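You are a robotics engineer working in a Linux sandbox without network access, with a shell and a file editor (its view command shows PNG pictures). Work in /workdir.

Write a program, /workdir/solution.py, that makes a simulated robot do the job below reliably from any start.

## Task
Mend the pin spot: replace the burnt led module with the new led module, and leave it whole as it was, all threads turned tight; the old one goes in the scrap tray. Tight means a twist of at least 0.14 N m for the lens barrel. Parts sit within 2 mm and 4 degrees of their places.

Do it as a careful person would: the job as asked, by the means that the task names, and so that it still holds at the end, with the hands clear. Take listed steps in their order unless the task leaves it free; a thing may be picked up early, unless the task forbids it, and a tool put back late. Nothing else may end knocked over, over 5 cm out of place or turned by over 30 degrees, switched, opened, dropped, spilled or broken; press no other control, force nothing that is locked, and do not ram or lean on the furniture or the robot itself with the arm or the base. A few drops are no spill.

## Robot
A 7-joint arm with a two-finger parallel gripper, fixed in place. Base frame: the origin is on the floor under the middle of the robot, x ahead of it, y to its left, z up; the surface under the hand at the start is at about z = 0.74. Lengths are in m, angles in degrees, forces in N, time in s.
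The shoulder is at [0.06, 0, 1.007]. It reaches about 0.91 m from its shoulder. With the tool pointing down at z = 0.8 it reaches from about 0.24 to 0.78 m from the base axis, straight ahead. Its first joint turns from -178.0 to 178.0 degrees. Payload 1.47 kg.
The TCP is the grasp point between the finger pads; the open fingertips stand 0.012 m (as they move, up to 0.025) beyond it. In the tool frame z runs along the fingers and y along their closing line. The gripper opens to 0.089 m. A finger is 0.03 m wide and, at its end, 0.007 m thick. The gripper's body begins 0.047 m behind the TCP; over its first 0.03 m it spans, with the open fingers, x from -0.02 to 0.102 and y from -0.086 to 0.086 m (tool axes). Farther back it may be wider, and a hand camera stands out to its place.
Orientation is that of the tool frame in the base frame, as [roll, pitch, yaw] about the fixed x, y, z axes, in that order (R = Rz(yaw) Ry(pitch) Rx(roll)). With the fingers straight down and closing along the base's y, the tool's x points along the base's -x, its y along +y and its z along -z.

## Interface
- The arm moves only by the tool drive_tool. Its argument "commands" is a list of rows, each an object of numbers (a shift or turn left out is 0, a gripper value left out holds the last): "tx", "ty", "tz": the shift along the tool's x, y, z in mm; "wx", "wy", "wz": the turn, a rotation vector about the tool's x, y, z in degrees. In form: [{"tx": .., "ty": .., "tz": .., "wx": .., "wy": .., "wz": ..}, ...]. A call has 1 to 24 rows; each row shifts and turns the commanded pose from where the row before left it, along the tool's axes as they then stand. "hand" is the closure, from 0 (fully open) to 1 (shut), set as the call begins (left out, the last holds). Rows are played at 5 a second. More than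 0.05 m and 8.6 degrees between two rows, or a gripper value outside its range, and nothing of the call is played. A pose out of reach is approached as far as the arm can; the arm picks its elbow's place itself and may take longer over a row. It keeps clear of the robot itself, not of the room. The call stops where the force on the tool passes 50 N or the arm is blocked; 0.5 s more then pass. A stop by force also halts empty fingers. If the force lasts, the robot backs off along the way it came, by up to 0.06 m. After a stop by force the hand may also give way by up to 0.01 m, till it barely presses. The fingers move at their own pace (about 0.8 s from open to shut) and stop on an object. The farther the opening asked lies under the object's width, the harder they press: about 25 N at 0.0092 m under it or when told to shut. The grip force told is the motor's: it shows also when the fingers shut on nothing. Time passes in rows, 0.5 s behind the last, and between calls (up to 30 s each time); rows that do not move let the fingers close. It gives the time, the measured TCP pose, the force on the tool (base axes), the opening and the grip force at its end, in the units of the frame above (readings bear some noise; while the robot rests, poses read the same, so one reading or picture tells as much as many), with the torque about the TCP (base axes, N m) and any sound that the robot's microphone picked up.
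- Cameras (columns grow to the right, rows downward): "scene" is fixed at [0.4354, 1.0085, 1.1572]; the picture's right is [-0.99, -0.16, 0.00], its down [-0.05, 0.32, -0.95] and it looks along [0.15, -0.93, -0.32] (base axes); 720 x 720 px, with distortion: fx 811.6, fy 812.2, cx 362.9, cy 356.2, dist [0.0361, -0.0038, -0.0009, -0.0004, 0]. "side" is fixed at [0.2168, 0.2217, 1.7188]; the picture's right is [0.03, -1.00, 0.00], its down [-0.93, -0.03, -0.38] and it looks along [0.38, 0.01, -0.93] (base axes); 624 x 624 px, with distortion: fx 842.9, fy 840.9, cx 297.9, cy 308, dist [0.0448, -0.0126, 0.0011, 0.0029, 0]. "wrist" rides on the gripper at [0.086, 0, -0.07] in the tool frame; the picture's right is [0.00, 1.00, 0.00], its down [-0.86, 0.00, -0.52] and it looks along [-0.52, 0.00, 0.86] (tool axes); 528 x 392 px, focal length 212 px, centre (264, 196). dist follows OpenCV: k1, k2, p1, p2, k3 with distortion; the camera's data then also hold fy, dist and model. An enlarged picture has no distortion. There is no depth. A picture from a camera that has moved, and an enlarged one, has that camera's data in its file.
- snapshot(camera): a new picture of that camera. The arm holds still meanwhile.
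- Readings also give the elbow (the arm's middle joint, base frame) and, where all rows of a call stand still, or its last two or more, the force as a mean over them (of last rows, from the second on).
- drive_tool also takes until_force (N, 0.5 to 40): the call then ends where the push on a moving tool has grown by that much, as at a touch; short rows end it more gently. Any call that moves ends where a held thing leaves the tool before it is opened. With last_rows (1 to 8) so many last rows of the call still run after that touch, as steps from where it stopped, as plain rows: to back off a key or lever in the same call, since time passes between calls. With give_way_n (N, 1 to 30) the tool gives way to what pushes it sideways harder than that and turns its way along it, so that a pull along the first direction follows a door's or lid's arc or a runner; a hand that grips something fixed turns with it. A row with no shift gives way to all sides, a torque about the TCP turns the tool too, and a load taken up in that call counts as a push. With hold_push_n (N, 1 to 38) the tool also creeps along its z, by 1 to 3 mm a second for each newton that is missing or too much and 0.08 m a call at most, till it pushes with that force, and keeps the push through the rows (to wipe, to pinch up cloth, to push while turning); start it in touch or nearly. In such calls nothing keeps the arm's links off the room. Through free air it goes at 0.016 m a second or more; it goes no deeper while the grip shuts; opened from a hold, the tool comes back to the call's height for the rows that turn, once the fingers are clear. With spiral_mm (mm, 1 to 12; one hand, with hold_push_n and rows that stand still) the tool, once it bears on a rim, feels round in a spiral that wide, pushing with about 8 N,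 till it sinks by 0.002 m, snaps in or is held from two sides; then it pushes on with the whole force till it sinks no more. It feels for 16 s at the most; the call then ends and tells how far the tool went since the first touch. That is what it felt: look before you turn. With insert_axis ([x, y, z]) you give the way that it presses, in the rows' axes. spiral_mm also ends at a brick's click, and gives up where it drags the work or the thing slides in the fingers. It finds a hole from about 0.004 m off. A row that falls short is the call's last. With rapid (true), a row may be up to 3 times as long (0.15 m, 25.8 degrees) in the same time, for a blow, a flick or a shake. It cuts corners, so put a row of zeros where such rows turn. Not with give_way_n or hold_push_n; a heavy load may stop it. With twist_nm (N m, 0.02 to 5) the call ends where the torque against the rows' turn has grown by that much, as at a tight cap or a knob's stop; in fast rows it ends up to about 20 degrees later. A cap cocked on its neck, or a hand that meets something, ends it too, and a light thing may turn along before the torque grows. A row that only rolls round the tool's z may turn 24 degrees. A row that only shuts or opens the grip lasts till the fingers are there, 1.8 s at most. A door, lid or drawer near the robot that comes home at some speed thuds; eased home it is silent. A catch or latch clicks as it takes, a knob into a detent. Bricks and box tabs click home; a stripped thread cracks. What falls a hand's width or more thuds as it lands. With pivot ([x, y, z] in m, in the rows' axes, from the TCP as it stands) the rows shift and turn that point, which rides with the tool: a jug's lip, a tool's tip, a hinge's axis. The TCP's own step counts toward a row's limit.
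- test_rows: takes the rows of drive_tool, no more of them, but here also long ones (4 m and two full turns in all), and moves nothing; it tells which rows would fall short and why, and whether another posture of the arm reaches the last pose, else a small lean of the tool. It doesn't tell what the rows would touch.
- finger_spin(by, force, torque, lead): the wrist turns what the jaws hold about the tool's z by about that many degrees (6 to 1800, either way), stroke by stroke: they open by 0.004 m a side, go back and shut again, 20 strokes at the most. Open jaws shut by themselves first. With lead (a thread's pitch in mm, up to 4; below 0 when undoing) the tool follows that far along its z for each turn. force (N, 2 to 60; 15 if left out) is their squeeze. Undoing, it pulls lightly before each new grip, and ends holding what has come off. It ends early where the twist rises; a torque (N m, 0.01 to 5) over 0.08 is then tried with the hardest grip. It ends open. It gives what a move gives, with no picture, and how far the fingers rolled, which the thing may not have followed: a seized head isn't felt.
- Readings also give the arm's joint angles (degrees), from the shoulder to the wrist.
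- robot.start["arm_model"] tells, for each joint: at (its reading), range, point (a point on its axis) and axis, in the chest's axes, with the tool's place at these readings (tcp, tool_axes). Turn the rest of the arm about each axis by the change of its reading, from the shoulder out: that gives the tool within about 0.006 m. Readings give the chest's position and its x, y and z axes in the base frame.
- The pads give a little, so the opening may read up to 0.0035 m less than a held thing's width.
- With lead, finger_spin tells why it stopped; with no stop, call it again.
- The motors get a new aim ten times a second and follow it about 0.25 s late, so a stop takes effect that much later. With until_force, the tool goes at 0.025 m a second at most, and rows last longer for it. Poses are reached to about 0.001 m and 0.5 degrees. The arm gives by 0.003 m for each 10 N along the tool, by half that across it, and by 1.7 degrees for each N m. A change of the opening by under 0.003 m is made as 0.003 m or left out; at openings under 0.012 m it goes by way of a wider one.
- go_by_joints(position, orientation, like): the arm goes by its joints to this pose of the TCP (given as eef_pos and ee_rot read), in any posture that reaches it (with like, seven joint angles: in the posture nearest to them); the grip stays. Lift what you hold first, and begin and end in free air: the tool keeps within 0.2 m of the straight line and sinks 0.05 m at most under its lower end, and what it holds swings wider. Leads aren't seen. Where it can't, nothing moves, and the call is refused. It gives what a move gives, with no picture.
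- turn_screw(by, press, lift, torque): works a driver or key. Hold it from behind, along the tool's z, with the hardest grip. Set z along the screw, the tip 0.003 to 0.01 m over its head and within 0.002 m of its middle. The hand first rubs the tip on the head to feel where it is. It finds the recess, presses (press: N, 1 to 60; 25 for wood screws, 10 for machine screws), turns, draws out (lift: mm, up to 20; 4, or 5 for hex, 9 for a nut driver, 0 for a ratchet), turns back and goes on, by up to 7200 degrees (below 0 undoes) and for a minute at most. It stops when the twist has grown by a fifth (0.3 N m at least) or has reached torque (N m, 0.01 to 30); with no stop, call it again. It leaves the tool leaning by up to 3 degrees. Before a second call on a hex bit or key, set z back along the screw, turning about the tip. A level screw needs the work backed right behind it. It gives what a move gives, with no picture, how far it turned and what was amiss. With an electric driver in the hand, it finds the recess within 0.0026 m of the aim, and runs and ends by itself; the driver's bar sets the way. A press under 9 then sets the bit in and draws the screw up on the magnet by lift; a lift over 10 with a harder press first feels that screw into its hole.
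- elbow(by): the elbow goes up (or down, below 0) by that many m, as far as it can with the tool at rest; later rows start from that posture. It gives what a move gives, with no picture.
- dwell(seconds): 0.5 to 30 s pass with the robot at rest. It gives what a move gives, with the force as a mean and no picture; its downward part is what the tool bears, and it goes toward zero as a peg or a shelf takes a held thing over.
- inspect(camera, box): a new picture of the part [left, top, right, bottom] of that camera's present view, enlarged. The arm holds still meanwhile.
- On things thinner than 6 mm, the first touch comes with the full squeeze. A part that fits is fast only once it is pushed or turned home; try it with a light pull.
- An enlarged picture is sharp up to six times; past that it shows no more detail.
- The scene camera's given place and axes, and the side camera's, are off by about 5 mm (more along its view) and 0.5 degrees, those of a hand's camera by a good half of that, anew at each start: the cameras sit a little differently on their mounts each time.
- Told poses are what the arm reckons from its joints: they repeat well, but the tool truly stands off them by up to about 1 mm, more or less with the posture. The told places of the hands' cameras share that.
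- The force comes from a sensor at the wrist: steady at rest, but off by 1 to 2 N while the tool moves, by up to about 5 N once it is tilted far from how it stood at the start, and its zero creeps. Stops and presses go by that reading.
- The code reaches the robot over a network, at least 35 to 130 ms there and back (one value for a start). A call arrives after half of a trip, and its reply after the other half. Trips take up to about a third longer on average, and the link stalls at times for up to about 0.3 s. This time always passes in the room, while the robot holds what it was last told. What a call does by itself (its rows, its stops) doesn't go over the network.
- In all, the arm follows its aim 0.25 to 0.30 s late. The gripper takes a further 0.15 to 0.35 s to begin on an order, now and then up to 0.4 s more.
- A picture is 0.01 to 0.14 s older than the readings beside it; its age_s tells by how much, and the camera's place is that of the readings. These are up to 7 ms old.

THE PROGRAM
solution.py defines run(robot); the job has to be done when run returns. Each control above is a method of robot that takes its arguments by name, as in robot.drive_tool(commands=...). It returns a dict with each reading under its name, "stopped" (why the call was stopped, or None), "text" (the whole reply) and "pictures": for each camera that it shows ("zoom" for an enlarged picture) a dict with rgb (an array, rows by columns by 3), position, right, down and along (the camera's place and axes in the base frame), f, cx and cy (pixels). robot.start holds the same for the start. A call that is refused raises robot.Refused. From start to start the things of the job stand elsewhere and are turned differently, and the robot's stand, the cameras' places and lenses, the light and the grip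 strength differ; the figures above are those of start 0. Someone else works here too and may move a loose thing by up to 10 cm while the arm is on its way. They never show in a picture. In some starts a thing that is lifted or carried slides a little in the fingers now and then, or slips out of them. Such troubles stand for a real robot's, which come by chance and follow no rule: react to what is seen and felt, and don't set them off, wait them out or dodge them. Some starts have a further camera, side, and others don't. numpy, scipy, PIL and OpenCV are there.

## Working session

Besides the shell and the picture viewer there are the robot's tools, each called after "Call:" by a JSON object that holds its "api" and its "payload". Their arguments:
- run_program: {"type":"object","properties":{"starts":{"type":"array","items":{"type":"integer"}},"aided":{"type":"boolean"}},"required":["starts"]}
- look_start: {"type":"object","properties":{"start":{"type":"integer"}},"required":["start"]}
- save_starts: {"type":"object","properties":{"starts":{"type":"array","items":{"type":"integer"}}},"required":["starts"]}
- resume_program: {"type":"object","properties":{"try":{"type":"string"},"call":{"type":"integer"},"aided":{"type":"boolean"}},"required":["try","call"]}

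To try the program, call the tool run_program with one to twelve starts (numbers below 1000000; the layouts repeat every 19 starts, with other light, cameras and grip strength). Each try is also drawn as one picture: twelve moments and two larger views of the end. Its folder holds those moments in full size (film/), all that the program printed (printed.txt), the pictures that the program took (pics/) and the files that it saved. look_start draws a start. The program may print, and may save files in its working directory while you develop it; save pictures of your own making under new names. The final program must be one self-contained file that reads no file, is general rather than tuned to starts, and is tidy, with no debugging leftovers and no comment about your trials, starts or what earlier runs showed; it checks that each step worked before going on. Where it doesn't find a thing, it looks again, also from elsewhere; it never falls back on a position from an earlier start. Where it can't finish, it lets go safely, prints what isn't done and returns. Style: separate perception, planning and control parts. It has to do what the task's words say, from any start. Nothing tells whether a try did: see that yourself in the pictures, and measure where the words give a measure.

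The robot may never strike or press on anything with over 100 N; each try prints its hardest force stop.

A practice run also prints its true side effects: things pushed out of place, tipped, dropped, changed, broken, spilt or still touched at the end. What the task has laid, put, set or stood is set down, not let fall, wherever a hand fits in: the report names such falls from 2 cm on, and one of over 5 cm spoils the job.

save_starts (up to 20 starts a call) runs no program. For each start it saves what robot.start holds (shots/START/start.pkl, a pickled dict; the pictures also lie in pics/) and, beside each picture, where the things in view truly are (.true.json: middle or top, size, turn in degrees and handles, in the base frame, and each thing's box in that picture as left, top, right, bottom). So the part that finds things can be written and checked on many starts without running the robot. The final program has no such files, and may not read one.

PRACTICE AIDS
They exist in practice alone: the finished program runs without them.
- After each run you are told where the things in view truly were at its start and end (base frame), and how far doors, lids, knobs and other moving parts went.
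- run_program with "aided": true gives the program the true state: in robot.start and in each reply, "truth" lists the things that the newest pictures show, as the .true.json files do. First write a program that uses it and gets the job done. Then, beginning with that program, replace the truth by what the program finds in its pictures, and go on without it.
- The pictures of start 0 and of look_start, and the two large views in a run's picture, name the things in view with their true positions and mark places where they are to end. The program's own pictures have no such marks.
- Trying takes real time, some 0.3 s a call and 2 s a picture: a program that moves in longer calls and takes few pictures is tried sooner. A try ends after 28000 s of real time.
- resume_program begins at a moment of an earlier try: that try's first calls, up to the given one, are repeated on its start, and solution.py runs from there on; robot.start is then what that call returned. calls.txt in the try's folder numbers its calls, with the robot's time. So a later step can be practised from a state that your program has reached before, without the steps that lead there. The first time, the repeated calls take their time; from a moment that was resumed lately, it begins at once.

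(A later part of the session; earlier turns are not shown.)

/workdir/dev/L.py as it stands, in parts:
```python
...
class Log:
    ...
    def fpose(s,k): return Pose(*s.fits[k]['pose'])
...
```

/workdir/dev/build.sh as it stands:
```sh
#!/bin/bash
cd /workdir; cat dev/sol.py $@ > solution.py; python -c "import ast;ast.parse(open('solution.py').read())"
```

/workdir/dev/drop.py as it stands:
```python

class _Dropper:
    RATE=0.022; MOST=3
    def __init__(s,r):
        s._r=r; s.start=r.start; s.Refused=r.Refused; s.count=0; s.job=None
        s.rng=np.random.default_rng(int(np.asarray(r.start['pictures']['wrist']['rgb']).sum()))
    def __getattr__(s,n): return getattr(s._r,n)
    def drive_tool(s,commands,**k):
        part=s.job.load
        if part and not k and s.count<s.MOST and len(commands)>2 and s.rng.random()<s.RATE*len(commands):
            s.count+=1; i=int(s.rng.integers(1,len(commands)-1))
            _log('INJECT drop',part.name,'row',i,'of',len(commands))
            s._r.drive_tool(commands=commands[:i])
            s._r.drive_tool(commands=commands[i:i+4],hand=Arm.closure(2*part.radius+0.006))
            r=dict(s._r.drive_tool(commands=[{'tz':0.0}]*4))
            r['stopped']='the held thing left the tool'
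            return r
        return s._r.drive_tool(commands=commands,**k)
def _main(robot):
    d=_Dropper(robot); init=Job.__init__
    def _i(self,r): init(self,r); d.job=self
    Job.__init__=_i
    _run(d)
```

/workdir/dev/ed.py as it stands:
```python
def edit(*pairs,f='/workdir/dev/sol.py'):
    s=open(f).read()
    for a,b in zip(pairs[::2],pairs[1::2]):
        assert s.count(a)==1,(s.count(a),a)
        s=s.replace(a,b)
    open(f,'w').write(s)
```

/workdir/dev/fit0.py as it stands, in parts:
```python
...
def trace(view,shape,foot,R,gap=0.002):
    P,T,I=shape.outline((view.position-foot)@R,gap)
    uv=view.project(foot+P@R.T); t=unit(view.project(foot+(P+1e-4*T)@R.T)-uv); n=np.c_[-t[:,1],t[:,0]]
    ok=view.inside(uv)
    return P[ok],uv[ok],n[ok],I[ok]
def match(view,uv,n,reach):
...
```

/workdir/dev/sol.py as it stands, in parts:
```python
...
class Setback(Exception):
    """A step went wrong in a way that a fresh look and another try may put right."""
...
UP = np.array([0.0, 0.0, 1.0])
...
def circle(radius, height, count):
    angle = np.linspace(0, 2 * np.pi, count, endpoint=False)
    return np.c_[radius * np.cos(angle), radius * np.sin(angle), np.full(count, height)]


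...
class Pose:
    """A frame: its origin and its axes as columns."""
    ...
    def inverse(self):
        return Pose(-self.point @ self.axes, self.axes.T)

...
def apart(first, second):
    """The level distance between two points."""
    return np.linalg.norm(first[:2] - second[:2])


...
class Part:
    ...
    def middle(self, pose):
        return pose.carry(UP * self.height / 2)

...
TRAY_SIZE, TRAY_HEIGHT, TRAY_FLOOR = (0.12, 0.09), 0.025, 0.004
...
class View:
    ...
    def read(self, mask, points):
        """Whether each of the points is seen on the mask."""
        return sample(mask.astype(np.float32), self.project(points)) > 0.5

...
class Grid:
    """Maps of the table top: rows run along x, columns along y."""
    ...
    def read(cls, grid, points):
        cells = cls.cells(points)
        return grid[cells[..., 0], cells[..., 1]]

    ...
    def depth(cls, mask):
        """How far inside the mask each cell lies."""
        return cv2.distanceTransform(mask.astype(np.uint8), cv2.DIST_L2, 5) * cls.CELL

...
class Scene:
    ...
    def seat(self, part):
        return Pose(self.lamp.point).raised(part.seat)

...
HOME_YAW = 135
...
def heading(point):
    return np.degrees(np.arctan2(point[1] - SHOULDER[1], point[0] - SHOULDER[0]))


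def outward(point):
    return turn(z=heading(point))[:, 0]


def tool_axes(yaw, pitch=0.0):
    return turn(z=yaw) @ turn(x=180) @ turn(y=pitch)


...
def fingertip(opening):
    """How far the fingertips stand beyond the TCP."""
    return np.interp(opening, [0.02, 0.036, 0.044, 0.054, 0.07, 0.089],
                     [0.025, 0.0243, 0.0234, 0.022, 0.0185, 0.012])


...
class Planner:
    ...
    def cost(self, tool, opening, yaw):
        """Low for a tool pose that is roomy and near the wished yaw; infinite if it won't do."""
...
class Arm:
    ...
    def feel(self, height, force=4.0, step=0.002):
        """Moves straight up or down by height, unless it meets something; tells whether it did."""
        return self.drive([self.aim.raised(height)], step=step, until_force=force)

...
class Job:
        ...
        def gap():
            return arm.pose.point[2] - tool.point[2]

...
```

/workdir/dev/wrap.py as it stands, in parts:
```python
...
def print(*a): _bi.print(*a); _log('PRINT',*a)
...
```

```bash
cd /workdir/dev; grep -E "FIT|INJECT|PRINT|MAP|TRUE lens" ../runs/031_start33/trace.txt | cut -c1-210 | sed -n '9,30p'; for s in 35 38; do echo == $s; grep -E "FIT|INJECT|PRINT|drag<" ../runs/031_start$s/trace.txt | grep -v "follow_route\|calib\|q 0.[0-5]" | grep -B4 "drawn clear" | grep -v PRINT| sed -E 's/ Tz.*//; s/ off .*//' | cut -c1-170; done
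```

```text
   FIT 6 check<locate<unscrew BARREL_SHAPE q 0.76 [0.5896 0.1009 0.7916] tilt 0.5 off [-0.6  0.3  0.2] rel [  0.1   0.1 100.9]
      TRUE lens barrel [0.59, 0.1, 0.82] foot 0.792 yaw 151.0 tilt 0
      TRUE lens barrel [0.59, 0.1, 0.821] foot 0.793 yaw -89.0 tilt 0
      TRUE lens barrel [0.59, 0.1, 0.822] foot 0.794 yaw 152.0 tilt 0
      TRUE lens barrel [0.59, 0.1, 0.823] foot 0.795 yaw -88.0 tilt 0
      TRUE lens barrel [0.59, 0.1, 0.824] foot 0.796 yaw 152.0 tilt 0
      TRUE lens barrel [0.59, 0.101, 0.825] foot 0.797 yaw -88.0 tilt 0
      TRUE lens barrel [0.59, 0.1, 0.828] foot 0.8 yaw -88.0 tilt 0
      TRUE lens barrel [0.59, 0.1, 0.825] foot 0.797 yaw -88.0 tilt 0
   MAP 1 lamp [0.5902 0.1006 0.7404] tray [ 0.615  -0.065   0.7404] parts ['burnt', 'reflector', 'mounted', 'lens', 'new'] strays [[], [[0.71, -0.43], [0.96, 0.48], [0.98, 0.57], [0.16, -0.32], [0.97, -0.59]]]
   FIT 7 check<locate<take_apart BARREL_SHAPE q 0.78 [0.59   0.1006 0.7975] tilt 0.3 off [-0.2  0.   0.1] rel [ -0.3  -0.4 101.1]
      TRUE lens barrel [0.589, 0.1, 0.837] foot 0.809 yaw -88.0 tilt 0
INJECT drop lens barrel row 1 of 13
      TRUE lens barrel [0.589, 0.101, 0.866] foot 0.838 yaw -88.0 tilt 0
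      TRUE lens barrel [0.59, 0.1, 0.825] foot 0.797 yaw -87.0 tilt 0
PRINT Trying again: the part slipped out of the fingers.
   MAP 2 lamp [0.5902 0.1006 0.7404] tray [ 0.615  -0.065   0.7404] parts ['burnt', 'reflector', 'mounted', 'new'] strays [[], [[0.7, -0.42], [0.96, 0.48], [0.98, 0.57], [0.16, -0.32], [0.94, 0.8]]]
   FIT 8 examine<search<locate BARREL_SHAPE q 0.31 [0.545  0.1001 0.768 ] tilt 72.4 off [11.2 19.4 27.6] rel [20.9 -8.2 92.7]
   FIT 9 examine<search<locate BARREL_SHAPE q 0.30 [0.5417 0.1073 0.7681] tilt 63.7 off [11.4  6.7 27.7] rel [13.1  0.5 92.7]
   FIT 10 examine<search<locate BARREL_SHAPE q 0.31 [0.5489 0.0958 0.7621] tilt 76.4 off [-11.3  47.2  21.7] rel [ 18.8 -44.8  98.5]
   FIT 11 examine<search<locate BARREL_SHAPE q 0.32 [0.5589 0.1736 0.7658] tilt 69.0 off [-1.3 21.1 25.4] rel [20.8 -2.  95.4]
   FIT 12 examine<search<locate BARREL_SHAPE q 0.27 [0.6328 0.1006 0.766 ] tilt 71.8 off [12.6 52.  25.6] rel [ 39.9 -35.4 105.8]
== 35
   FIT 17 examine<search<locate MODULE_SHAPE q 0.72 [0.5399 0.1688 0.7583] tilt 90.6
161 drag<pick<scrap_burnt_module 10 {'until_force': 2} 274.8 [0.5408, 0.1757, 0.7998] [-179.9, -0.2, 129.7] F [-0.5, 0.0, 0.7]
162 drag<pick<scrap_burnt_module 12 {'hold_push_n': 3} 277.8 [0.5109, 0.1762, 0.7997] [-180.0, -0.1, 129.8] F [-0.4, -0.2, 2.5]
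163 drag<pick<scrap_burnt_module 4 {'until_force': 8} 279.2 [0.5108, 0.1755, 0.8152] [-180.0, -0.2, 129.7] F [-0.1, 0.2, 0.1]
   FIT 18 examine<search<locate MODULE_SHAPE q 0.72 [0.5265 0.1707 0.758 ] tilt 90.5
177 drag<pick<scrap_burnt_module 10 {'until_force': 2} 306.3 [0.5275, 0.1774, 0.7999] [-179.7, 0.1, 130.7] F [-0.3, 0.0, 0.9]
178 drag<pick<scrap_burnt_module 12 {'hold_push_n': 3} 309.3 [0.4979, 0.1854, 0.8002] [-179.8, 0.2, 130.7] F [-0.7, -1.0, 2.2]
179 drag<pick<scrap_burnt_module 4 {'until_force': 8} 310.7 [0.4984, 0.1852, 0.815] [-179.8, 0.1, 130.7] F [-0.2, 0.0, 0.4]
   FIT 19 examine<search<locate MODULE_SHAPE q 0.75 [0.5117 0.1728 0.7583] tilt 90.5
201 drag<pick<scrap_burnt_module 9 {'until_force': 2} 345.5 [0.5133, 0.1798, 0.7997] [180.0, 0.0, 131.2] F [-0.1, -0.2, 0.7]
202 drag<pick<scrap_burnt_module 12 {'hold_push_n': 3} 348.5 [0.4875, 0.1939, 0.8014] [179.8, 0.2, 131.5] F [0.0, -0.3, 3.2]
203 drag<pick<scrap_burnt_module 3 {'until_force': 8} 349.7 [0.4875, 0.1935, 0.8155] [179.8, 0.1, 131.6] F [-0.3, -0.2, 0.0]
--
   FIT 21 examine<search<locate MODULE_SHAPE q 0.74 [0.4972 0.1759 0.7579] tilt 90.3
232 drag<pick<scrap_burnt_module 8 {'until_force': 2} 400.3 [0.4987, 0.1825, 0.7997] [-179.9, -0.1, 132.5] F [-0.3, -0.1, 1.2]
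233 drag<pick<scrap_burnt_module 12 {'hold_push_n': 3} 403.3 [0.4725, 0.1981, 0.8013] [-179.9, 0.0, 132.5] F [-0.1, -0.3, 3.2]
234 drag<pick<scrap_burnt_module 3 {'until_force': 8} 404.5 [0.4724, 0.1977, 0.8152] [-179.9, -0.1, 132.5] F [-0.2, -0.1, 0.6]
   FIT 22 examine<search<locate MODULE_SHAPE q 0.74 [0.4844 0.18   0.7585] tilt 90.4
248 drag<pick<scrap_burnt_module 8 {'until_force': 2} 432.2 [0.4874, 0.1862, 0.7998] [-179.8, 0.2, 133.4] F [-0.1, -0.5, 1.3]
249 drag<pick<scrap_burnt_module 12 {'hold_push_n': 3} 435.2 [0.4573, 0.1939, 0.8002] [-179.9, 0.3, 133.4] F [0.2, -0.4, 2.7]
250 drag<pick<scrap_burnt_module 4 {'until_force': 8} 436.6 [0.4579, 0.194, 0.8163] [-179.9, 0.2, 133.4] F [-0.1, 0.0, 0.4]
== 38
   FIT 41 examine<search<locate BARREL_SHAPE q 0.74 [0.688  0.1395 0.7671] tilt 90.4
274 drag<pick<put_together 23 {'until_force': 2} 499.0 [0.6775, 0.1658, 0.8179] [-179.7, 0.1, 154.7] F [0.1, -0.4, 0.5]
275 drag<pick<put_together 12 {'hold_push_n': 3} 502.0 [0.6484, 0.1642, 0.8166] [-179.7, 0.4, 154.5] F [0.8, -2.0, 3.3]
276 drag<pick<put_together 4 {'until_force': 8} 503.5 [0.6474, 0.1648, 0.833] [179.9, 0.0, 154.6] F [0.1, -0.4, -0.4]
   FIT 42 examine<search<locate BARREL_SHAPE q 0.74 [0.6882 0.1398 0.7665] tilt 89.9
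288 drag<pick<put_together 23 {'until_force': 2} 524.0 [0.6781, 0.1666, 0.8178] [179.9, -0.1, 155.1] F [-0.2, -0.3, 0.5]
289 drag<pick<put_together 12 {'hold_push_n': 3} 527.0 [0.6499, 0.1587, 0.8167] [179.8, 0.1, 155.1] F [0.6, -0.9, 3.5]
290 drag<pick<put_together 4 {'until_force': 8} 528.5 [0.6496, 0.1593, 0.8317] [179.9, -0.1, 155.2] F [0.1, -0.5, -0.2]
   FIT 43 examine<search<locate BARREL_SHAPE q 0.74 [0.6792 0.1365 0.7666] tilt 89.8
304 drag<pick<put_together 23 {'until_force': 2} 558.0 [0.6695, 0.1633, 0.8164] [-179.9, -0.2, 145.2] F [-0.1, -0.4, 0.4]
305 drag<pick<put_together 12 {'hold_push_n': 3} 561.0 [0.6414, 0.1558, 0.8163] [180.0, -0.1, 145.2] F [0.5, -0.2, 1.8]
306 drag<pick<put_together 4 {'until_force': 8} 562.5 [0.6405, 0.1557, 0.8331] [-179.9, -0.2, 145.2] F [0.1, -0.3, -0.3]
   FIT 44 examine<search<locate BARREL_SHAPE q 0.75 [0.6744 0.1345 0.7665] tilt 89.9
319 drag<pick<put_together 23 {'until_force': 2} 590.9 [0.6644, 0.1604, 0.8172] [-179.7, 0.0, 144.5] F [0.1, -0.3, 0.4]
320 drag<pick<put_together 12 {'hold_push_n': 3} 593.9 [0.6354, 0.1528, 0.8147] [-179.7, 0.0, 144.5] F [0.4, -1.2, 0.6]
321 drag<pick<put_together 4 {'until_force': 8} 595.3 [0.6353, 0.1528, 0.8329] [-179.7, 0.0, 144.5] F [0.1, -0.4, -0.5]
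```

```bash
cd /workdir/dev; python - <<'E'
from ed import edit
edit('''        origin = scene.lamp.point
        if part in self.last_seen:
            origin = self.last_seen[part] * [1, 1, 0] + scene.table * UP
            nooks.append(scene.seat(part).point if apart(origin, scene.lamp.point) < 0.04 else origin)
        nooks = [point for point in nooks if thorough or apart(point, origin) < 0.2]
        places = free + sorted(nooks, key=lambda point: apart(point, origin))
''','''        origin = scene.lamp.point
        if part in self.last_seen:
            origin = self.last_seen[part] * [1, 1, 0] + scene.table * UP
            free.append(scene.seat(part).point)
        if apart(origin, scene.lamp.point) > 0.04:
            nooks.append(origin)
        nooks = [point for point in nooks if thorough or apart(point, origin) < 0.2]
        places = free + sorted(nooks, key=lambda point: apart(point, origin))
''',
'''        point = np.r_[part.middle(pose)[:2], heights.max()]
        tools = [Pose(point, tool_axes(heading(point) + spin, pitch)) @ Pose(-fingertip(0) * UP)
                 for spin in SPINS for pitch in (0, -15)]
        tool = min(tools, key=lambda tool: self.cost(tool, 0, HOME_YAW) - 10 * tool.tilt)
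        if level > TRAY_HEIGHT or np.isinf(self.cost(tool, 0, HOME_YAW)):
            raise Setback(f"there is no room to grasp the {part.name}")
        shifts = circle(0.03, 0, 24)
        room = Grid.read(Grid.depth(self.close < level + 0.004), point + shifts)
        return tool, shifts[np.argmax(room - 0.2 * shifts @ outward(point))]
''','''        top = np.r_[part.middle(pose)[:2], heights.max()]
        ways = circle(1, 0, 24)
        room = Grid.read(Grid.depth(self.close < level + 0.004), top + 0.03 * ways)
        way = ways[np.argmax(room - 0.006 * ways @ outward(top))]
        # A part on its side rolls back under the fingertips: they start behind it, lengthwise.
        tools = [Pose(top - 0.01 * way, tool_axes(heading(top) + spin, pitch)) @ Pose(-fingertip(0) * UP)
                 for spin in SPINS for pitch in (0, -15)]
        costs = [self.cost(tool, 0, HOME_YAW) - 20 * tool.tilt + 400 * abs(tool.axes[:, 1] @ way)
                 for tool in tools]
        if level > TRAY_HEIGHT or np.isinf(min(costs)):
            raise Setback(f"there is no room to grasp the {part.name}")
        return tools[np.argmin(costs)], 0.04 * way
''')
E
cat > _j.py <<'E'
import glob,re,os,sys
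import numpy as np
np.set_printoptions(suppress=True,precision=1,linewidth=200)
R={'MODULE':[],'CUP':[],'LENS':[]}; S={k:[] for k in R}; TT={k:[] for k in R}; nostop=0; n=0
for d in sorted(sum([glob.glob(f'/workdir/runs/{p}_*') for p in sys.argv[1:]],[])):
    T=open(d+'/trace.txt').read().split('\n')
    if not any('mended' in l for l in T): continue
    F=[]; yaw=None; sight=None
    for l in T:
        m=re.match(r'\s+FIT \d+ (\S+) (\w+?)(?:_SHAPE)? q (\S+) \[(.*?)\]',l)
        if m: F.append((m.group(1),m.group(2),float(m.group(3)),np.array(m.group(4).split(),float),yaw))
        if ' release<insert' in l: yaw=eval(re.findall(r'\[[^]]*\]',l)[1])[2]
    row=[]
    for k in R:
        ch=[f for f in F if f[0].startswith('check') and f[1]==k and f[3][2]>0.785 and f[2]>0.62]
        if len(ch)<2 or not ch[-1][4]: continue
        e=(ch[-1][3]-ch[0][3])*1000; y=np.radians(ch[-1][4]); R[k].append(e); TT[k].append([e[0]*np.cos(y)+e[1]*np.sin(y),e[0]*np.sin(y)-e[1]*np.cos(y),ch[-1][4]])
for k in R:
    e=np.array(R[k]); t=np.array(TT[k]); r=np.hypot(e[:,0],e[:,1])
    np.set_printoptions(precision=2)
    print(k,len(e),'mean',e.mean(0),'sd',e.std(0),'tool',t.mean(0),t.std(0),'r',np.sort(r)[[len(r)//2,-4,-3,-2,-1]])
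E
python _j.py 015 016 019 031; grep -h " insert<" ../runs/031_*/trace.txt | grep until_force | awk '{ if ($0 ~ /stopped in/) s++; else n++ } END {print s, n}'; grep -E " (insert|release<insert|sight_lamp|look_at_load)<|FIT.*(sight|look_at_load<insert|check<locate<put)" ../runs/031_start38/trace.txt | sed -E 's/ J \[.*//' | cut -c1-200 | head -36
```

```text
MODULE 32 mean [0.04 0.31 0.27] sd [0.42 0.5  0.28] tool [  0.19   0.25 135.38] [0.48 0.44 3.03] r [0.67 1.08 1.08 1.2  1.3 ]
CUP 34 mean [0.12 0.44 0.11] sd [0.28 0.39 0.24] tool [  0.23   0.4  135.16] [0.26 0.4  3.09] r [0.51 1.   1.14 1.2  1.22]
LENS 34 mean [0.33 0.44 0.12] sd [0.42 0.45 0.27] tool [  0.08   0.53 135.18] [0.42 0.46 3.1 ] r [0.71 1.41 1.43 1.53 1.61]
32 11
   FIT 8 look_at_load<set_down<park BARREL_SHAPE q 0.78 [0.4447 0.2703 0.7502] tilt 0.1 off [0.6 0.2 0. ] rel [-1.5  0.  39.9]
   FIT 11 look_at_load<set_down<park LENS_SHAPE q 0.89 [0.61   0.1506 0.7502] tilt 0.2 off [0.3 0.2 0.3] rel [ 0.5 -0.  31.2]
   FIT 14 look_at_load<set_down<park CUP_SHAPE q 0.76 [0.4902 0.435  0.751 ] tilt 0.3 off [-0.  -0.1  0.5] rel [-0.3 -0.  28.6]
   FIT 17 look_at_load<set_down<scrap MODULE_SHAPE q 0.83 [0.6598 0.0057 0.7552] tilt 0.1 off [-0.1  0.2  0.5] rel [ 0.3 -0.  29.6]
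   FIT 19 check<locate<put_together MODULE_SHAPE q 0.07 [0.5195 0.0894 0.7574] tilt 173.9 off [-9.3 -6.3 17.5] rel [  1.2 -11.4  41.9]
   FIT 21 sight_lamp<insert<put_together BODY_SHAPE q 0.60 [0.5902 0.3002 0.7401] tilt 0.0 off [ 0.2 -0.1  0. ] rel [ 54.5   0.3 103.5]
   FIT 22 look_at_load<insert<put_together MODULE_SHAPE q 0.85 [0.5914 0.2995 0.806 ] tilt 1.4 off [ 0.6 -0.2  0.1] rel [-0.4  0.2 30.4]
164 insert<put_together 2  280.0 [0.5898, 0.3003, 0.8365] [179.9, 0.8, 139.5] F [0.0, -0.5, -0.3] Tz 0.01 w 0.0359 23.7  
165 insert<put_together 3  281.2 [0.5898, 0.3001, 0.8309] [179.9, 0.8, 139.5] F [-0.2, -0.5, -0.2] Tz 0.01 w 0.0359 23.7  
166 insert<put_together 7 {'until_force': 4.0} 283.5 [0.5902, 0.3001, 0.8246] [179.9, 0.8, 139.5] F [-0.1, -0.5, 0.4] Tz 0.01 w 0.0359 24.0 stopped in row 7: the force on the tool changed by as much a
167 release<insert<put_together 1 {'hand': 0.47} 284.7 [0.5902, 0.3001, 0.8246] [179.9, 0.8, 139.5] F [-0.1, -0.6, 0.0] Tz 0.02 w 0.0467 0.1  
168 release<insert<put_together 3  285.9 [0.5895, 0.2999, 0.8415] [179.9, 0.8, 139.5] F [0.1, -0.6, -0.2] Tz 0.0 w 0.0464 0.1  
   FIT 23 check<locate<put_together MODULE_SHAPE q 0.88 [0.591  0.2992 0.793 ] tilt 0.8 off [ 0.1 -0.5 -1.2] rel [-1.2 -0.5 60.1]
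   FIT 24 check<locate<put_together CUP_SHAPE q 0.91 [0.4899 0.4355 0.7396] tilt 0.3 off [-0.1 -0.5 -0.3] rel [ 0.5  0.  70.2]
   FIT 25 sight_lamp<insert<put_together BODY_SHAPE q 0.58 [0.5903 0.3002 0.7401] tilt 0.0 off [ 0.1 -0.   0. ] rel [ 55.7  -0.2 111.9]
   FIT 26 sight_lamp<insert<put_together STACK q 0.64 [0.5906 0.2998 0.7401] tilt 0.0 off [ 0.3 -0.4  0. ] rel [ 55.3  -0.4 111.9]
   FIT 27 look_at_load<insert<put_together CUP_SHAPE q 0.64 [0.5899 0.2997 0.8153] tilt 0.1 off [ 0.4 -0.2  0.2] rel [-0.2  0.  29. ]
185 insert<put_together 2  309.6 [0.59, 0.2996, 0.8443] [-179.9, 0.0, 139.7] F [0.0, -0.3, -0.5] Tz 0.01 w 0.0431 24.5  
186 insert<put_together 3  310.9 [0.5901, 0.3007, 0.8396] [-179.9, 0.0, 139.7] F [0.1, -0.4, -0.2] Tz 0.02 w 0.0431 23.6  
187 insert<put_together 7 {'until_force': 4.0} 312.7 [0.5906, 0.3006, 0.8353] [-179.9, 0.0, 139.7] F [-0.1, -0.3, -0.5] Tz 0.01 w 0.0431 24.1 stopped in row 6: the force on the tool changed by as much
188 insert<put_together 6 {'hold_push_n': 5, 'give_way_n': 1} 314.5 [0.591, 0.3007, 0.8327] [-180.0, 0.1, 139.7] F [-0.4, -0.7, 4.2] Tz 0.01 w 0.0431 23.9  
189 release<insert<put_together 1 {'hand': 0.38} 316.2 [0.5908, 0.3006, 0.8327] [-179.9, 0.0, 139.7] F [-0.1, -0.6, 0.0] Tz 0.01 w 0.0557 0.1  
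190 release<insert<put_together 3  317.4 [0.5895, 0.3002, 0.8581] [-179.9, 0.0, 139.7] F [-0.1, -0.4, -0.2] Tz 0.01 w 0.0557 0.1  
   FIT 28 check<locate<put_together CUP_SHAPE q 0.83 [0.5906 0.3006 0.8039] tilt 0.3 off [-0.6  0.   0.1] rel [ 0.3  0.3 69.1]
   FIT 29 check<locate<put_together LENS_SHAPE q 0.91 [0.6105 0.1501 0.7398] tilt 0.1 off [0.1 0.2 0.4] rel [-0.2  0.9 63.6]
   FIT 30 sight_lamp<insert<put_together STACK q 0.34 [0.5973 0.2957 0.7401] tilt 0.0 off [ 7.1 -4.5  0. ] rel [ 46.3   1.4 134.7]
   FIT 31 sight_lamp<insert<put_together STACK q 0.73 [0.5904 0.3005 0.7401] tilt 0.0 off [0.1 0.3 0. ] rel [ 54.6   0.5 134.7]
   FIT 32 look_at_load<insert<put_together LENS_SHAPE q 0.87 [0.5898 0.2999 0.8385] tilt 1.1 off [-0.3 -0.5  0.1] rel [-0.3 -0.2 30.1]
207 insert<put_together 2  340.3 [0.5899, 0.3, 0.8685] [-179.9, -0.1, 139.5] F [-0.1, -0.5, -0.3] Tz 0.01 w 0.0435 23.6  
208 insert<put_together 3  341.5 [0.5897, 0.3006, 0.8625] [179.7, 0.1, 139.5] F [0.0, -0.6, 0.0] Tz 0.01 w 0.0435 23.5  
209 insert<put_together 8 {'until_force': 4.0} 343.7 [0.5904, 0.3008, 0.8539] [179.6, 0.1, 139.5] F [-0.7, -0.9, 3.3] Tz 0.01 w 0.0435 23.4  
210 release<insert<put_together 1 {'hand': 0.38} 345.0 [0.5896, 0.3002, 0.8515] [179.8, 0.0, 139.5] F [-0.1, -0.3, 0.3] Tz 0.01 w 0.0543 0.0  
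211 release<insert<put_together 3  346.2 [0.5899, 0.3005, 0.8755] [179.8, 0.0, 139.5] F [0.3, -0.2, -0.1] Tz 0.01 w 0.0543 0.1  
   FIT 33 check<locate<put_together LENS_SHAPE q 0.91 [0.591  0.3008 0.8238] tilt 0.2 off [0.3 0.2 0. ] rel [ 0.1  0.2 65.2]
   FIT 34 check<locate<put_together BARREL_SHAPE q 0.89 [0.4435 0.2696 0.7399] tilt 0.2 off [-0.1 -0.1 -0.1] rel [ -0.5  -0.  101.2]
   FIT 46 look_at_load<set_down<park BARREL_SHAPE q 0.64 [0.607  0.1487 0.7758] tilt 89.2 off [-0.8  0.3 -0.3] rel [24.6  0.  27.3]
```

```bash
cd /workdir/dev; grep -nE "TRUE (mounted|pin spot body|reflector)|INJECT|release<insert.*hand|tighten<.*hand" ../runs/031_start38/trace.txt | cut -c1-110 | tail -14; cat > _k.py <<'E'
import glob,re,os,sys,collections
import numpy as np
np.set_printoptions(suppress=True,precision=2,linewidth=200)
C=collections.defaultdict(collections.Counter); D=collections.defaultdict(list); moved=collections.Counter()
for d in sorted(sum([glob.glob(f'/workdir/runs/{p}_*') for p in sys.argv[1:]],[])):
    T=open(d+'/trace.txt').read().split('\n')
    if not any('mended' in l for l in T): continue
    last={}; seq=[]
    for l in T:
        m=re.match(r'\s+TRUE (.*?) (\[.*?\])',l)
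        if m: last[m.group(1)]=np.array(eval(m.group(2)))
        m=re.match(r'\d+ (insert|release)<',l)
        if m and 'insert' in l.split()[1] and 'set_down' not in l: seq.append((m.group(1),np.array(eval(re.findall(r'\[[^]]*\]',l)[0]))*1000,'until_force' in l))
    for k in ('new led module','reflector cup','mounted lens'):
        e=np.round((last[k]-last['lens barrel'])[:2]*1000).astype(int); C[k][tuple(e.tolist())]+=1
    for i,s in enumerate(seq):
        if s[0]=='insert' and s[2] and i>=2 and not seq[i-1][2] and seq[i-2][0]=='insert':
            j=next((j for j in range(i,len(seq)) if seq[j][0]=='release'),None)
            if j: D['barrel' if seq[i-1][1][2]-seq[j][1][2]>30 else 'other'].append(np.r_[(seq[i-1][1]-seq[i-2][1])[:2],(s[1]-seq[i-2][1])[:2],(seq[j][1]-seq[i-2][1])[:2]])
for k in C: print(k,dict(C[k]))
for k in D: print(k,len(D[k]),np.mean(D[k],0),np.std(D[k],0))
E
python _k.py 015 016 019 031
```

```text
243:      TRUE mounted lens [0.61, 0.15, 0.75] foot 0.74 yaw -94.0 tilt 1
245:      TRUE mounted lens [0.609, 0.15, 0.762] foot 0.752 yaw -94.0 tilt 1
247:      TRUE mounted lens [0.631, 0.265, 0.855] foot 0.844 yaw -90.0 tilt 1
248:      TRUE mounted lens [0.631, 0.264, 0.855] foot 0.844 yaw -90.0 tilt 1
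252:      TRUE mounted lens [0.59, 0.3, 0.849] foot 0.838 yaw -90.0 tilt 1
256:      TRUE mounted lens [0.59, 0.301, 0.843] foot 0.833 yaw -90.0 tilt 1
258:      TRUE mounted lens [0.59, 0.301, 0.834] foot 0.824 yaw -90.0 tilt 0
259:210 release<insert<put_together 1 {'hand': 0.38} 345.0 [0.5896, 0.3002, 0.8515] [179.8, 0.0, 139.5] F [-0.
260:      TRUE mounted lens [0.591, 0.301, 0.834] foot 0.824 yaw -90.0 tilt 0
274:INJECT drop lens barrel row 9 of 14
278:      TRUE mounted lens [0.589, 0.302, 0.834] foot 0.824 yaw -83.0 tilt 0
419:INJECT drop lens barrel row 9 of 13
456:387 release<insert<put_together 1 {'hand': 0.27} 738.5 [0.5903, 0.301, 0.8388] [-180.0, 0.0, 139.5] F [0.1
498:422 tighten<screw_tight<close_lamp 1 {'hand': 0.62} 812.4 [0.59, 0.3007, 0.8306] [-180.0, 0.0, -169.6] F [
new led module {(0, 0): 15, (0, 1): 19}
reflector cup {(0, 0): 11, (1, 1): 4, (0, 1): 18, (-1, 0): 1}
mounted lens {(0, 0): 11, (1, 1): 8, (0, 1): 12, (-1, 1): 1, (-1, 2): 1, (1, 0): 1}
other 101 [-0.02  0.01  0.33  0.11  0.1  -0.03] [0.46 0.47 0.43 0.52 0.5  0.46]
barrel 34 [-0.06  0.22  0.    0.1  -0.    0.11] [0.4  0.41 0.37 0.47 0.38 0.47]
```

```bash
cd /workdir/dev; cat > _j.py <<'E'
import glob,re,os,sys,collections
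from L import *
np.set_printoptions(suppress=True,precision=2,linewidth=200)
D=collections.defaultdict(list)
def pose_of(l):
    a=re.findall(r'\[[^]]*\]',l); return Pose(eval(a[0]),Rotation.from_euler('xyz',eval(a[1]),degrees=True).as_matrix())
for d in sorted(sum([glob.glob(f'/workdir/runs/{p}_*') for p in sys.argv[1:]],[])):
    T=open(d+'/trace.txt').read().split('\n')
    if not any('mended' in l for l in T): continue
    lg=Log(os.path.basename(d)); orig={}; held=None; pend=None; sight=None; lamp=None
    for l in T:
        m=re.match(r'\s+FIT (\d+) (\S+) (\w+?)(?:_SHAPE)? q (\S+)',l)
        if m:
            k,tag,sh,q=int(m.group(1)),m.group(2),m.group(3),float(m.group(4)); p=lg.fpose(k)
            if tag.startswith('check') and p.point[2]>0.785 and q>0.62:
                if sh not in orig: orig[sh]=p.point
                if pend is not None and pend[0]==sh:
                    o=orig[sh]; D[sh].append(1000*np.r_[(lamp-o)[:2],(pend[2]-lamp)[:2],(pend[1]-pend[2])[:2],(p.point-pend[1])[:2]]); pend=None
            if tag.startswith('sight') and sh=='BODY' and q>0.5 and lamp is None: lamp=p.point
            if tag.startswith('look_at_load<insert'):
                v=lg.d['views'][lg.fits[k]['views'][0]]; held=(sh,Pose(*v['tool']).inverse()@p); pre=[]
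        if ' insert<' in l and held:
            if 'until_force' not in l and 'hold_push' not in l: hover=(pose_of(l)@held[1]).point
            last=(pose_of(l)@held[1]).point
        if ' release<insert' in l and 'hand' in l and held: pend=(held[0],last,hover); held=None
print('            lamp-orig   hover-lamp  down-hover  final-down')
for k in D: print(k,len(D[k]),np.mean(D[k],0),'sd',np.std(D[k],0))
E
python _j.py 015 016 019 031
```

```text
Traceback (most recent call last):
  File "/workdir/dev/_j.py", line 18, in <module>
    o=orig[sh]; D[sh].append(1000*np.r_[(lamp-o)[:2],(pend[2]-lamp)[:2],(pend[1]-pend[2])[:2],(p.point-pend[1])[:2]]); pend=None
                                         ~~~~^~
TypeError: unsupported operand type(s) for -: 'NoneType' and 'float'
```

```bash
cd /workdir/dev; sed -i "s/if pend is not None and pend\[0\]==sh:/if pend is not None and pend[0]==sh and lamp is not None:/; s/sh=='BODY' and q>0.5/sh=='BODY' and q>0.33/" _j.py; python _j.py 015 016 019 031
```

```text
            lamp-orig   hover-lamp  down-hover  final-down
MODULE 32 [-0.33  0.51  0.08 -0.02  0.32 -0.04 -0.01 -0.15] sd [0.26 0.3  0.33 0.37 0.44 0.3  0.28 0.3 ]
CUP 34 [ 0.02  0.16  0.08  0.03  0.37  0.05 -0.35  0.21] sd [0.26 0.22 0.36 0.32 0.45 0.27 0.35 0.21]
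LENS 34 [-0.13  0.25  0.03 -0.02  0.39  0.25  0.04 -0.05] sd [0.24 0.23 0.31 0.31 0.32 0.33 0.32 0.23]
BARREL 34 [ 0.29 -0.14 -0.02  0.04  0.05 -0.12 -0.21  0.12] sd [0.29 0.26 0.28 0.35 0.3  0.35 0.25 0.3 ]
```

```bash
cd /workdir/dev; python - <<'E'
from ed import edit
edit('''            arm.feel(-gap() - 0.003, step=0.003 if gap() > 0.01 else 0.0015)
            before''','''            if not arm.feel(-gap() - 0.007, step=0.003 if gap() > 0.01 else 0.0015):
                raise Setback(f"there was no seat under the {part.name}")
            before''',
'''    scorched: bool = False
''','''    off_axis: float = 0.002     # how far from the lamp's axis it may be seen when it is seated
    scorched: bool = False
''',
'''0.0305, 0.084, 0.006)''','''0.0305, 0.084, 0.006,
            off_axis=0.0015)''',
'''apart(pose.point, seat) < 0.0018''','''apart(pose.point, seat) < part.off_axis''')
E
sed -i 's/RATE=0.022; MOST=3/RATE=0.025; MOST=4/' drop.py; ./build.sh dev/wrap.py dev/drop.py
```

```text
(no output)
```

Call:
{"api": "run_program", "payload": {"starts": [45,46,47,48,49,50,51,52,53,54,55,56], "aided": true}}

```text
start 45: the program ran to its end; ended at 694 s after 388 calls; force stops 0; side effects: none; picture: runs/032_start45/film.png
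truly, at the start (base frame, m): new led module middle [0.603, 0.174, 0.747], turned 126.0 degrees; reflector cup middle [0.59, 0.3, 0.817], turned -90.0 degrees; mounted lens middle [0.59, 0.3, 0.834], turned -90.0 degrees; lens barrel middle [0.59, 0.3, 0.819], turned -90.0 degrees; burnt led module middle [0.59, 0.3, 0.801], turned -90.0 degrees; scrap top [0.496, 0.003, 0.744], turned -178.0 degrees; pin spot body middle [0.59, 0.3, 0.769], turned -90.0 degrees
truly, at the end (base frame, m): new led module middle [0.589, 0.3, 0.801], turned 128.0 degrees; reflector cup middle [0.59, 0.3, 0.817], turned -89.0 degrees; mounted lens middle [0.59, 0.301, 0.834], turned 110.0 degrees; lens barrel middle [0.59, 0.3, 0.819], turned 24.0 degrees; burnt led module middle [0.495, 0.001, 0.751], turned -91.0 degrees; scrap top [0.496, 0.003, 0.744], turned -178.0 degrees; scrap tray middle [0.496, 0.003, 0.752], turned -178.0 degrees
Trying again: the part slipped out of the fingers.
Trying again: the part slipped out of the fingers.
Trying again: the part slipped out of the fingers.
Trying again: the part slipped out of the fingers.
The pin spot is mended and the burnt led module is in the scrap tray.

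start 46: the program ran to its end; ended at 723 s after 402 calls; force stops 0; side effects: none; picture: runs/032_start46/film.png
truly, at the start (base frame, m): new led module middle [0.511, 0.068, 0.747], turned -105.0 degrees; reflector cup middle [0.59, 0.2, 0.817], turned -90.0 degrees; mounted lens middle [0.59, 0.2, 0.834], turned -90.0 degrees; lens barrel middle [0.59, 0.2, 0.819], turned -90.0 degrees; burnt led module middle [0.59, 0.2, 0.801], turned -90.0 degrees; scrap top [0.647, -0.039, 0.744], turned 71.0 degrees; scrap tray middle [0.647, -0.039, 0.752], turned 71.0 degrees; pin spot body middle [0.59, 0.2, 0.769], turned -90.0 degrees
truly, at the end (base frame, m): new led module middle [0.59, 0.201, 0.801], turned -113.0 degrees; reflector cup middle [0.59, 0.201, 0.817], turned 60.0 degrees; mounted lens middle [0.591, 0.201, 0.834], turned -90.0 degrees; lens barrel middle [0.59, 0.2, 0.819], turned -95.0 degrees; burnt led module middle [0.649, -0.045, 0.751], turned -85.0 degrees; scrap top [0.647, -0.039, 0.744], turned 71.0 degrees; scrap tray middle [0.647, -0.039, 0.752], turned 71.0 degrees; pin spot body middle [0.59, 0.2, 0.769], turned -90.0 degrees
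Trying again: the part slipped out of the fingers.
Trying again: the part slipped out of the fingers.
Trying again: the part slipped out of the fingers.
Trying again: the part slipped out of the fingers.
The pin spot is mended and the burnt led module is in the scrap tray.

start 47: the program ran to its end; ended at 546 s after 329 calls; force stops 0; side effects: none; picture: runs/032_start47/film.png
truly, at the start (base frame, m): new led module middle [0.434, 0.062, 0.747], turned -34.0 degrees; reflector cup middle [0.59, 0.25, 0.817], turned -90.0 degrees; mounted lens middle [0.59, 0.25, 0.834], turned -90.0 degrees; lens barrel middle [0.59, 0.25, 0.819], turned -90.0 degrees; burnt led module middle [0.59, 0.25, 0.801], turned -90.0 degrees; scrap top [0.612, -0.014, 0.744], turned -102.0 degrees
truly, at the end (base frame, m): new led module middle [0.59, 0.251, 0.801], turned 11.0 degrees; reflector cup middle [0.59, 0.251, 0.817], turned -88.0 degrees; mounted lens middle [0.59, 0.251, 0.834], turned -95.0 degrees; lens barrel middle [0.59, 0.25, 0.819], turned -90.0 degrees; burnt led module middle [0.615, -0.015, 0.751], turned -77.0 degrees; scrap top [0.612, -0.014, 0.744], turned -102.0 degrees; scrap tray middle [0.612, -0.014, 0.752], turned -102.0 degrees
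Trying again: the part slipped out of the fingers.
Trying again: the part slipped out of the fingers.
Trying again: the part slipped out of the fingers.
Trying again: the part slipped out of the fingers.
The pin spot is mended and the burnt led module is in the scrap tray.

start 48: the program ran to its end; ended at 837 s after 461 calls; force stops 0; side effects: none; picture: runs/032_start48/film.png
truly, at the start (base frame, m): new led module middle [0.444, -0.008, 0.747], turned -1.0 degrees; reflector cup middle [0.59, 0.15, 0.817], turned -90.0 degrees; mounted lens middle [0.59, 0.15, 0.834], turned -90.0 degrees; lens barrel middle [0.59, 0.15, 0.819], turned -90.0 degrees; burnt led module middle [0.59, 0.15, 0.801], turned -90.0 degrees; scrap top [0.579, -0.035, 0.744], turned -18.0 degrees; scrap tray middle [0.579, -0.035, 0.752], turned -18.0 degrees; pin spot body middle [0.59, 0.15, 0.769], turned -90.0 degrees; pin spot leaflet middle [0.833, 0.016, 0.873], turned -93.0 degrees
truly, at the end (base frame, m): new led module middle [0.59, 0.15, 0.801], turned -3.0 degrees; reflector cup middle [0.59, 0.15, 0.817], turned -87.0 degrees; mounted lens middle [0.591, 0.15, 0.834], turned -88.0 degrees; lens barrel middle [0.59, 0.15, 0.819], turned 161.0 degrees; burnt led module middle [0.581, -0.039, 0.751], turned -130.0 degrees; scrap top [0.579, -0.035, 0.744], turned -18.0 degrees; scrap tray middle [0.579, -0.035, 0.752], turned -18.0 degrees; pin spot body middle [0.59, 0.15, 0.769], turned -90.0 degrees
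Trying again: the part slipped out of the fingers.
Trying again: the part slipped out of the fingers.
Trying again: the part slipped out of the fingers.
Trying again: the part slipped out of the fingers.
The pin spot is mended and the burnt led module is in the scrap tray.

start 49: the program ran to its end; ended at 601 s after 350 calls; force stops 0; side effects: none; picture: runs/032_start49/film.png
truly, at the start (base frame, m): new led module middle [0.636, 0.046, 0.747], turned -162.0 degrees; reflector cup middle [0.59, 0.2, 0.817], turned -90.0 degrees; mounted lens middle [0.59, 0.2, 0.834], turned -90.0 degrees; lens barrel middle [0.59, 0.2, 0.819], turned -90.0 degrees; burnt led module middle [0.59, 0.2, 0.801], turned -90.0 degrees; scrap top [0.61, -0.09, 0.744], turned -102.0 degrees; scrap tray middle [0.61, -0.09, 0.752], turned -102.0 degrees; pin spot body middle [0.59, 0.2, 0.769], turned -90.0 degrees
truly, at the end (base frame, m): new led module middle [0.59, 0.201, 0.801], turned -166.0 degrees; reflector cup middle [0.59, 0.201, 0.817], turned -100.0 degrees; mounted lens middle [0.591, 0.201, 0.834], turned -90.0 degrees; lens barrel middle [0.59, 0.2, 0.819], turned -97.0 degrees; burnt led module middle [0.609, -0.097, 0.751], turned -74.0 degrees; scrap top [0.61, -0.09, 0.744], turned -102.0 degrees; scrap tray middle [0.61, -0.09, 0.752], turned -102.0 degrees; pin spot body middle [0.59, 0.2, 0.769], turned -90.0 degrees
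Trying again: the part slipped out of the fingers.
Trying again: the part slipped out of the fingers.
Trying again: the part slipped out of the fingers.
Trying again: the part slipped out of the fingers.
The pin spot is mended and the burnt led module is in the scrap tray.

start 50: the program ran to its end; ended at 602 s after 345 calls; force stops 0; side effects: none; picture: runs/032_start50/film.png
truly, at the start (base frame, m): new led module middle [0.75, -0.061, 0.747], turned 1.0 degrees; reflector cup middle [0.69, 0.1, 0.817], turned -90.0 degrees; mounted lens middle [0.69, 0.1, 0.834], turned -90.0 degrees; lens barrel middle [0.69, 0.1, 0.819], turned -90.0 degrees; burnt led module middle [0.69, 0.1, 0.801], turned -90.0 degrees; scrap top [0.605, -0.035, 0.744], turned -8.0 degrees; pin spot body middle [0.69, 0.1, 0.769], turned -90.0 degrees; scrap tray middle [0.605, -0.035, 0.752], turned -8.0 degrees
truly, at the end (base frame, m): new led module middle [0.69, 0.1, 0.801], turned 5.0 degrees; reflector cup middle [0.69, 0.101, 0.817], turned -78.0 degrees; mounted lens middle [0.69, 0.101, 0.834], turned -80.0 degrees; lens barrel middle [0.69, 0.1, 0.819], turned -96.0 degrees; burnt led module middle [0.63, -0.059, 0.751], turned -121.0 degrees; scrap top [0.605, -0.035, 0.744], turned -8.0 degrees; scrap tray middle [0.605, -0.035, 0.752], turned -8.0 degrees; pin spot body middle [0.69, 0.1, 0.769], turned -90.0 degrees
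Trying again: the part slipped out of the fingers.
Trying again: the part slipped out of the fingers.
Trying again: the part slipped out of the fingers.
Trying again: the part slipped out of the fingers.
The pin spot is mended and the burnt led module is in the scrap tray.

start 51: the program ran to its end; ended at 657 s after 304 calls; force stops 0; side effects: none; picture: runs/032_start51/film.png
truly, at the start (base frame, m): new led module middle [0.704, -0.023, 0.747], turned -83.0 degrees; reflector cup middle [0.64, 0.1, 0.817], turned -90.0 degrees; mounted lens middle [0.64, 0.1, 0.834], turned -90.0 degrees; lens barrel middle [0.64, 0.1, 0.819], turned -90.0 degrees; burnt led module middle [0.64, 0.1, 0.801], turned -90.0 degrees; scrap top [0.542, -0.097, 0.744], turned 90.0 degrees; scrap tray middle [0.542, -0.097, 0.752], turned 90.0 degrees; pin spot body middle [0.64, 0.1, 0.769], turned -90.0 degrees; pin spot leaflet middle [0.87, 0.053, 0.873], turned -83.0 degrees
truly, at the end (base frame, m): new led module middle [0.704, -0.023, 0.747], turned -83.0 degrees; reflector cup middle [0.565, 0.241, 0.753], turned -93.0 degrees; mounted lens middle [0.682, 0.225, 0.75], turned -87.0 degrees; lens barrel middle [0.541, 0.067, 0.768], turned -82.0 degrees; burnt led module middle [0.881, -0.465, 0.758], turned -60.0 degrees; scrap top [0.542, -0.097, 0.744], turned 90.0 degrees; scrap tray middle [0.542, -0.097, 0.752], turned 90.0 degrees; pin spot body middle [0.64, 0.1, 0.769], turned -90.0 degrees
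Trying again: the part slipped out of the fingers.
Trying again: the part slipped out of the fingers.
Trying again: the part slipped out of the fingers.
Stopped: the burnt led module is nowhere to be seen. Not done: put the burnt led module in the scrap tray; fit the new led module, the cup, the lens and the barrel; screw the lens barrel tight; see that the burnt led module is still in the tray.

start 52: the program ran to its end; ended at 615 s after 354 calls; force stops 0; side effects: none; picture: runs/032_start52/film.png
truly, at the start (base frame, m): new led module middle [0.443, -0.032, 0.747], turned 29.0 degrees; reflector cup middle [0.59, 0.1, 0.817], turned -90.0 degrees; mounted lens middle [0.59, 0.1, 0.834], turned -90.0 degrees; lens barrel middle [0.59, 0.1, 0.819], turned -90.0 degrees; burnt led module middle [0.59, 0.1, 0.801], turned -90.0 degrees; scrap top [0.616, -0.062, 0.744], turned 156.0 degrees; scrap tray middle [0.616, -0.062, 0.752], turned 156.0 degrees
truly, at the end (base frame, m): new led module middle [0.59, 0.101, 0.801], turned 71.0 degrees; reflector cup middle [0.59, 0.1, 0.817], turned -97.0 degrees; mounted lens middle [0.591, 0.101, 0.834], turned -90.0 degrees; lens barrel middle [0.59, 0.1, 0.819], turned -88.0 degrees; burnt led module middle [0.609, -0.076, 0.751], turned -135.0 degrees; scrap top [0.616, -0.062, 0.744], turned 156.0 degrees; pin spot body middle [0.59, 0.1, 0.769], turned -90.0 degrees; scrap tray middle [0.616, -0.062, 0.752], turned 156.0 degrees
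Trying again: the part slipped out of the fingers.
Trying again: the part slipped out of the fingers.
Trying again: the part slipped out of the fingers.
Trying again: the part slipped out of the fingers.
The pin spot is mended and the burnt led module is in the scrap tray.

start 53: the program ran to its end; ended at 886 s after 487 calls; force stops 0; side effects: none; picture: runs/032_start53/film.png
truly, at the start (base frame, m): new led module middle [0.433, -0.003, 0.747], turned -19.0 degrees; reflector cup middle [0.59, 0.15, 0.817], turned -90.0 degrees; mounted lens middle [0.59, 0.15, 0.834], turned -90.0 degrees; lens barrel middle [0.59, 0.15, 0.819], turned -90.0 degrees; burnt led module middle [0.59, 0.15, 0.801], turned -90.0 degrees; scrap top [0.612, -0.109, 0.744], turned -117.0 degrees; scrap tray middle [0.612, -0.109, 0.752], turned -117.0 degrees; pin spot body middle [0.59, 0.15, 0.769], turned -90.0 degrees
truly, at the end (base frame, m): new led module middle [0.59, 0.15, 0.801], turned -30.0 degrees; reflector cup middle [0.59, 0.151, 0.817], turned 30.0 degrees; mounted lens middle [0.59, 0.151, 0.834], turned -90.0 degrees; lens barrel middle [0.59, 0.15, 0.819], turned -94.0 degrees; burnt led module middle [0.622, -0.128, 0.751], turned -93.0 degrees; scrap top [0.612, -0.109, 0.744], turned -117.0 degrees; pin spot body middle [0.59, 0.15, 0.769], turned -90.0 degrees; scrap tray middle [0.612, -0.109, 0.752], turned -117.0 degrees
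Trying again: the part slipped out of the fingers.
Trying again: the part slipped out of the fingers.
Trying again: the part slipped out of the fingers.
Trying again: the part slipped out of the fingers.
Trying again: the part slipped out of the fingers.
The pin spot is mended and the burnt led module is in the scrap tray.

start 54: the program ran to its end; ended at 1326 s after 627 calls; force stops 0; side effects: none; picture: runs/032_start54/film.png
truly, at the start (base frame, m): new led module middle [0.669, 0.111, 0.747], turned -100.0 degrees; reflector cup middle [0.59, 0.25, 0.817], turned -90.0 degrees; mounted lens middle [0.59, 0.25, 0.834], turned -90.0 degrees; lens barrel middle [0.59, 0.25, 0.819], turned -90.0 degrees; burnt led module middle [0.59, 0.25, 0.801], turned -90.0 degrees; scrap top [0.528, 0.117, 0.744], turned 1.0 degrees; scrap tray middle [0.528, 0.117, 0.752], turned 1.0 degrees; pin spot body middle [0.59, 0.25, 0.769], turned -90.0 degrees
truly, at the end (base frame, m): new led module middle [0.669, 0.111, 0.747], turned -100.0 degrees; reflector cup middle [0.361, 0.122, 0.753], turned 0.0 degrees; mounted lens middle [0.764, 0.093, 0.75], turned -47.0 degrees; lens barrel middle [0.535, -0.044, 0.768], turned 140.0 degrees; burnt led module middle [0.59, 0.251, 0.801], turned -90.0 degrees; scrap top [0.527, 0.112, 0.744], turned 3.0 degrees; scrap tray middle [0.527, 0.112, 0.752], turned 3.0 degrees
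Trying again: the part slipped out of the fingers.
Trying again: the part slipped out of the fingers.
Trying again: the mounted lens had to be drawn clear first.
Trying again: the mounted lens had to be drawn clear first.
Trying again: the mounted lens had to be drawn clear first.
Trying again: the mounted lens had to be drawn clear first.
Trying again: the mounted lens had to be drawn clear first.
Trying again: the mounted lens had to be drawn clear first.
Trying again: the mounted lens had to be drawn clear first.
Trying again: the mounted lens had to be drawn clear first.
Trying again: the mounted lens had to be drawn clear first.
Trying again: the mounted lens had to be drawn clear first.
Trying again: the mounted lens had to be drawn clear first.
Stopped: could not move the mounted lens (the mounted lens had to be drawn clear first). Not done: take the pin spot apart; put the burnt led module in the scrap tray; fit the new led module, the cup, the lens and the barrel; screw the lens barrel tight; see that the burnt led module is still in the tray.

start 55: the program ran to its end; ended at 588 s after 351 calls; force stops 0; side effects: none; picture: runs/032_start55/film.png
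truly, at the start (base frame, m): new led module middle [0.534, 0.147, 0.747], turned 143.0 degrees; reflector cup middle [0.64, 0.25, 0.817], turned -90.0 degrees; mounted lens middle [0.64, 0.25, 0.834], turned -90.0 degrees; lens barrel middle [0.64, 0.25, 0.819], turned -90.0 degrees; burnt led module middle [0.64, 0.25, 0.801], turned -90.0 degrees; scrap top [0.659, 0.056, 0.744], turned 153.0 degrees; scrap tray middle [0.659, 0.056, 0.752], turned 153.0 degrees
truly, at the end (base frame, m): new led module middle [0.64, 0.25, 0.801], turned 61.0 degrees; reflector cup middle [0.64, 0.251, 0.817], turned -91.0 degrees; mounted lens middle [0.64, 0.25, 0.834], turned -88.0 degrees; lens barrel middle [0.64, 0.25, 0.819], turned -89.0 degrees; burnt led module middle [0.66, 0.055, 0.751], turned -138.0 degrees; scrap top [0.659, 0.056, 0.744], turned 153.0 degrees; scrap tray middle [0.659, 0.056, 0.752], turned 153.0 degrees
Trying again: the part slipped out of the fingers.
Trying again: the part slipped out of the fingers.
Trying again: the part slipped out of the fingers.
Trying again: the part slipped out of the fingers.
The pin spot is mended and the burnt led module is in the scrap tray.

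start 56: the program ran to its end; ended at 562 s after 309 calls; force stops 0; side effects: none; picture: runs/032_start56/film.png
truly, at the start (base frame, m): new led module middle [0.695, 0.184, 0.747], turned -40.0 degrees; reflector cup middle [0.64, 0.3, 0.817], turned -90.0 degrees; mounted lens middle [0.64, 0.3, 0.834], turned -90.0 degrees; lens barrel middle [0.64, 0.3, 0.819], turned -90.0 degrees; burnt led module middle [0.64, 0.3, 0.801], turned -90.0 degrees; scrap top [0.686, 0.032, 0.744], turned -108.0 degrees; scrap tray middle [0.686, 0.032, 0.752], turned -108.0 degrees
truly, at the end (base frame, m): new led module middle [0.64, 0.3, 0.801], turned -38.0 degrees; reflector cup middle [0.64, 0.301, 0.817], turned -100.0 degrees; mounted lens middle [0.64, 0.301, 0.834], turned -90.0 degrees; lens barrel middle [0.64, 0.3, 0.819], turned 33.0 degrees; burnt led module middle [0.689, 0.03, 0.751], turned -85.0 degrees; scrap top [0.686, 0.032, 0.744], turned -108.0 degrees; scrap tray middle [0.686, 0.032, 0.752], turned -108.0 degrees
Trying again: the part slipped out of the fingers.
The pin spot is mended and the burnt led module is in the scrap tray.
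```

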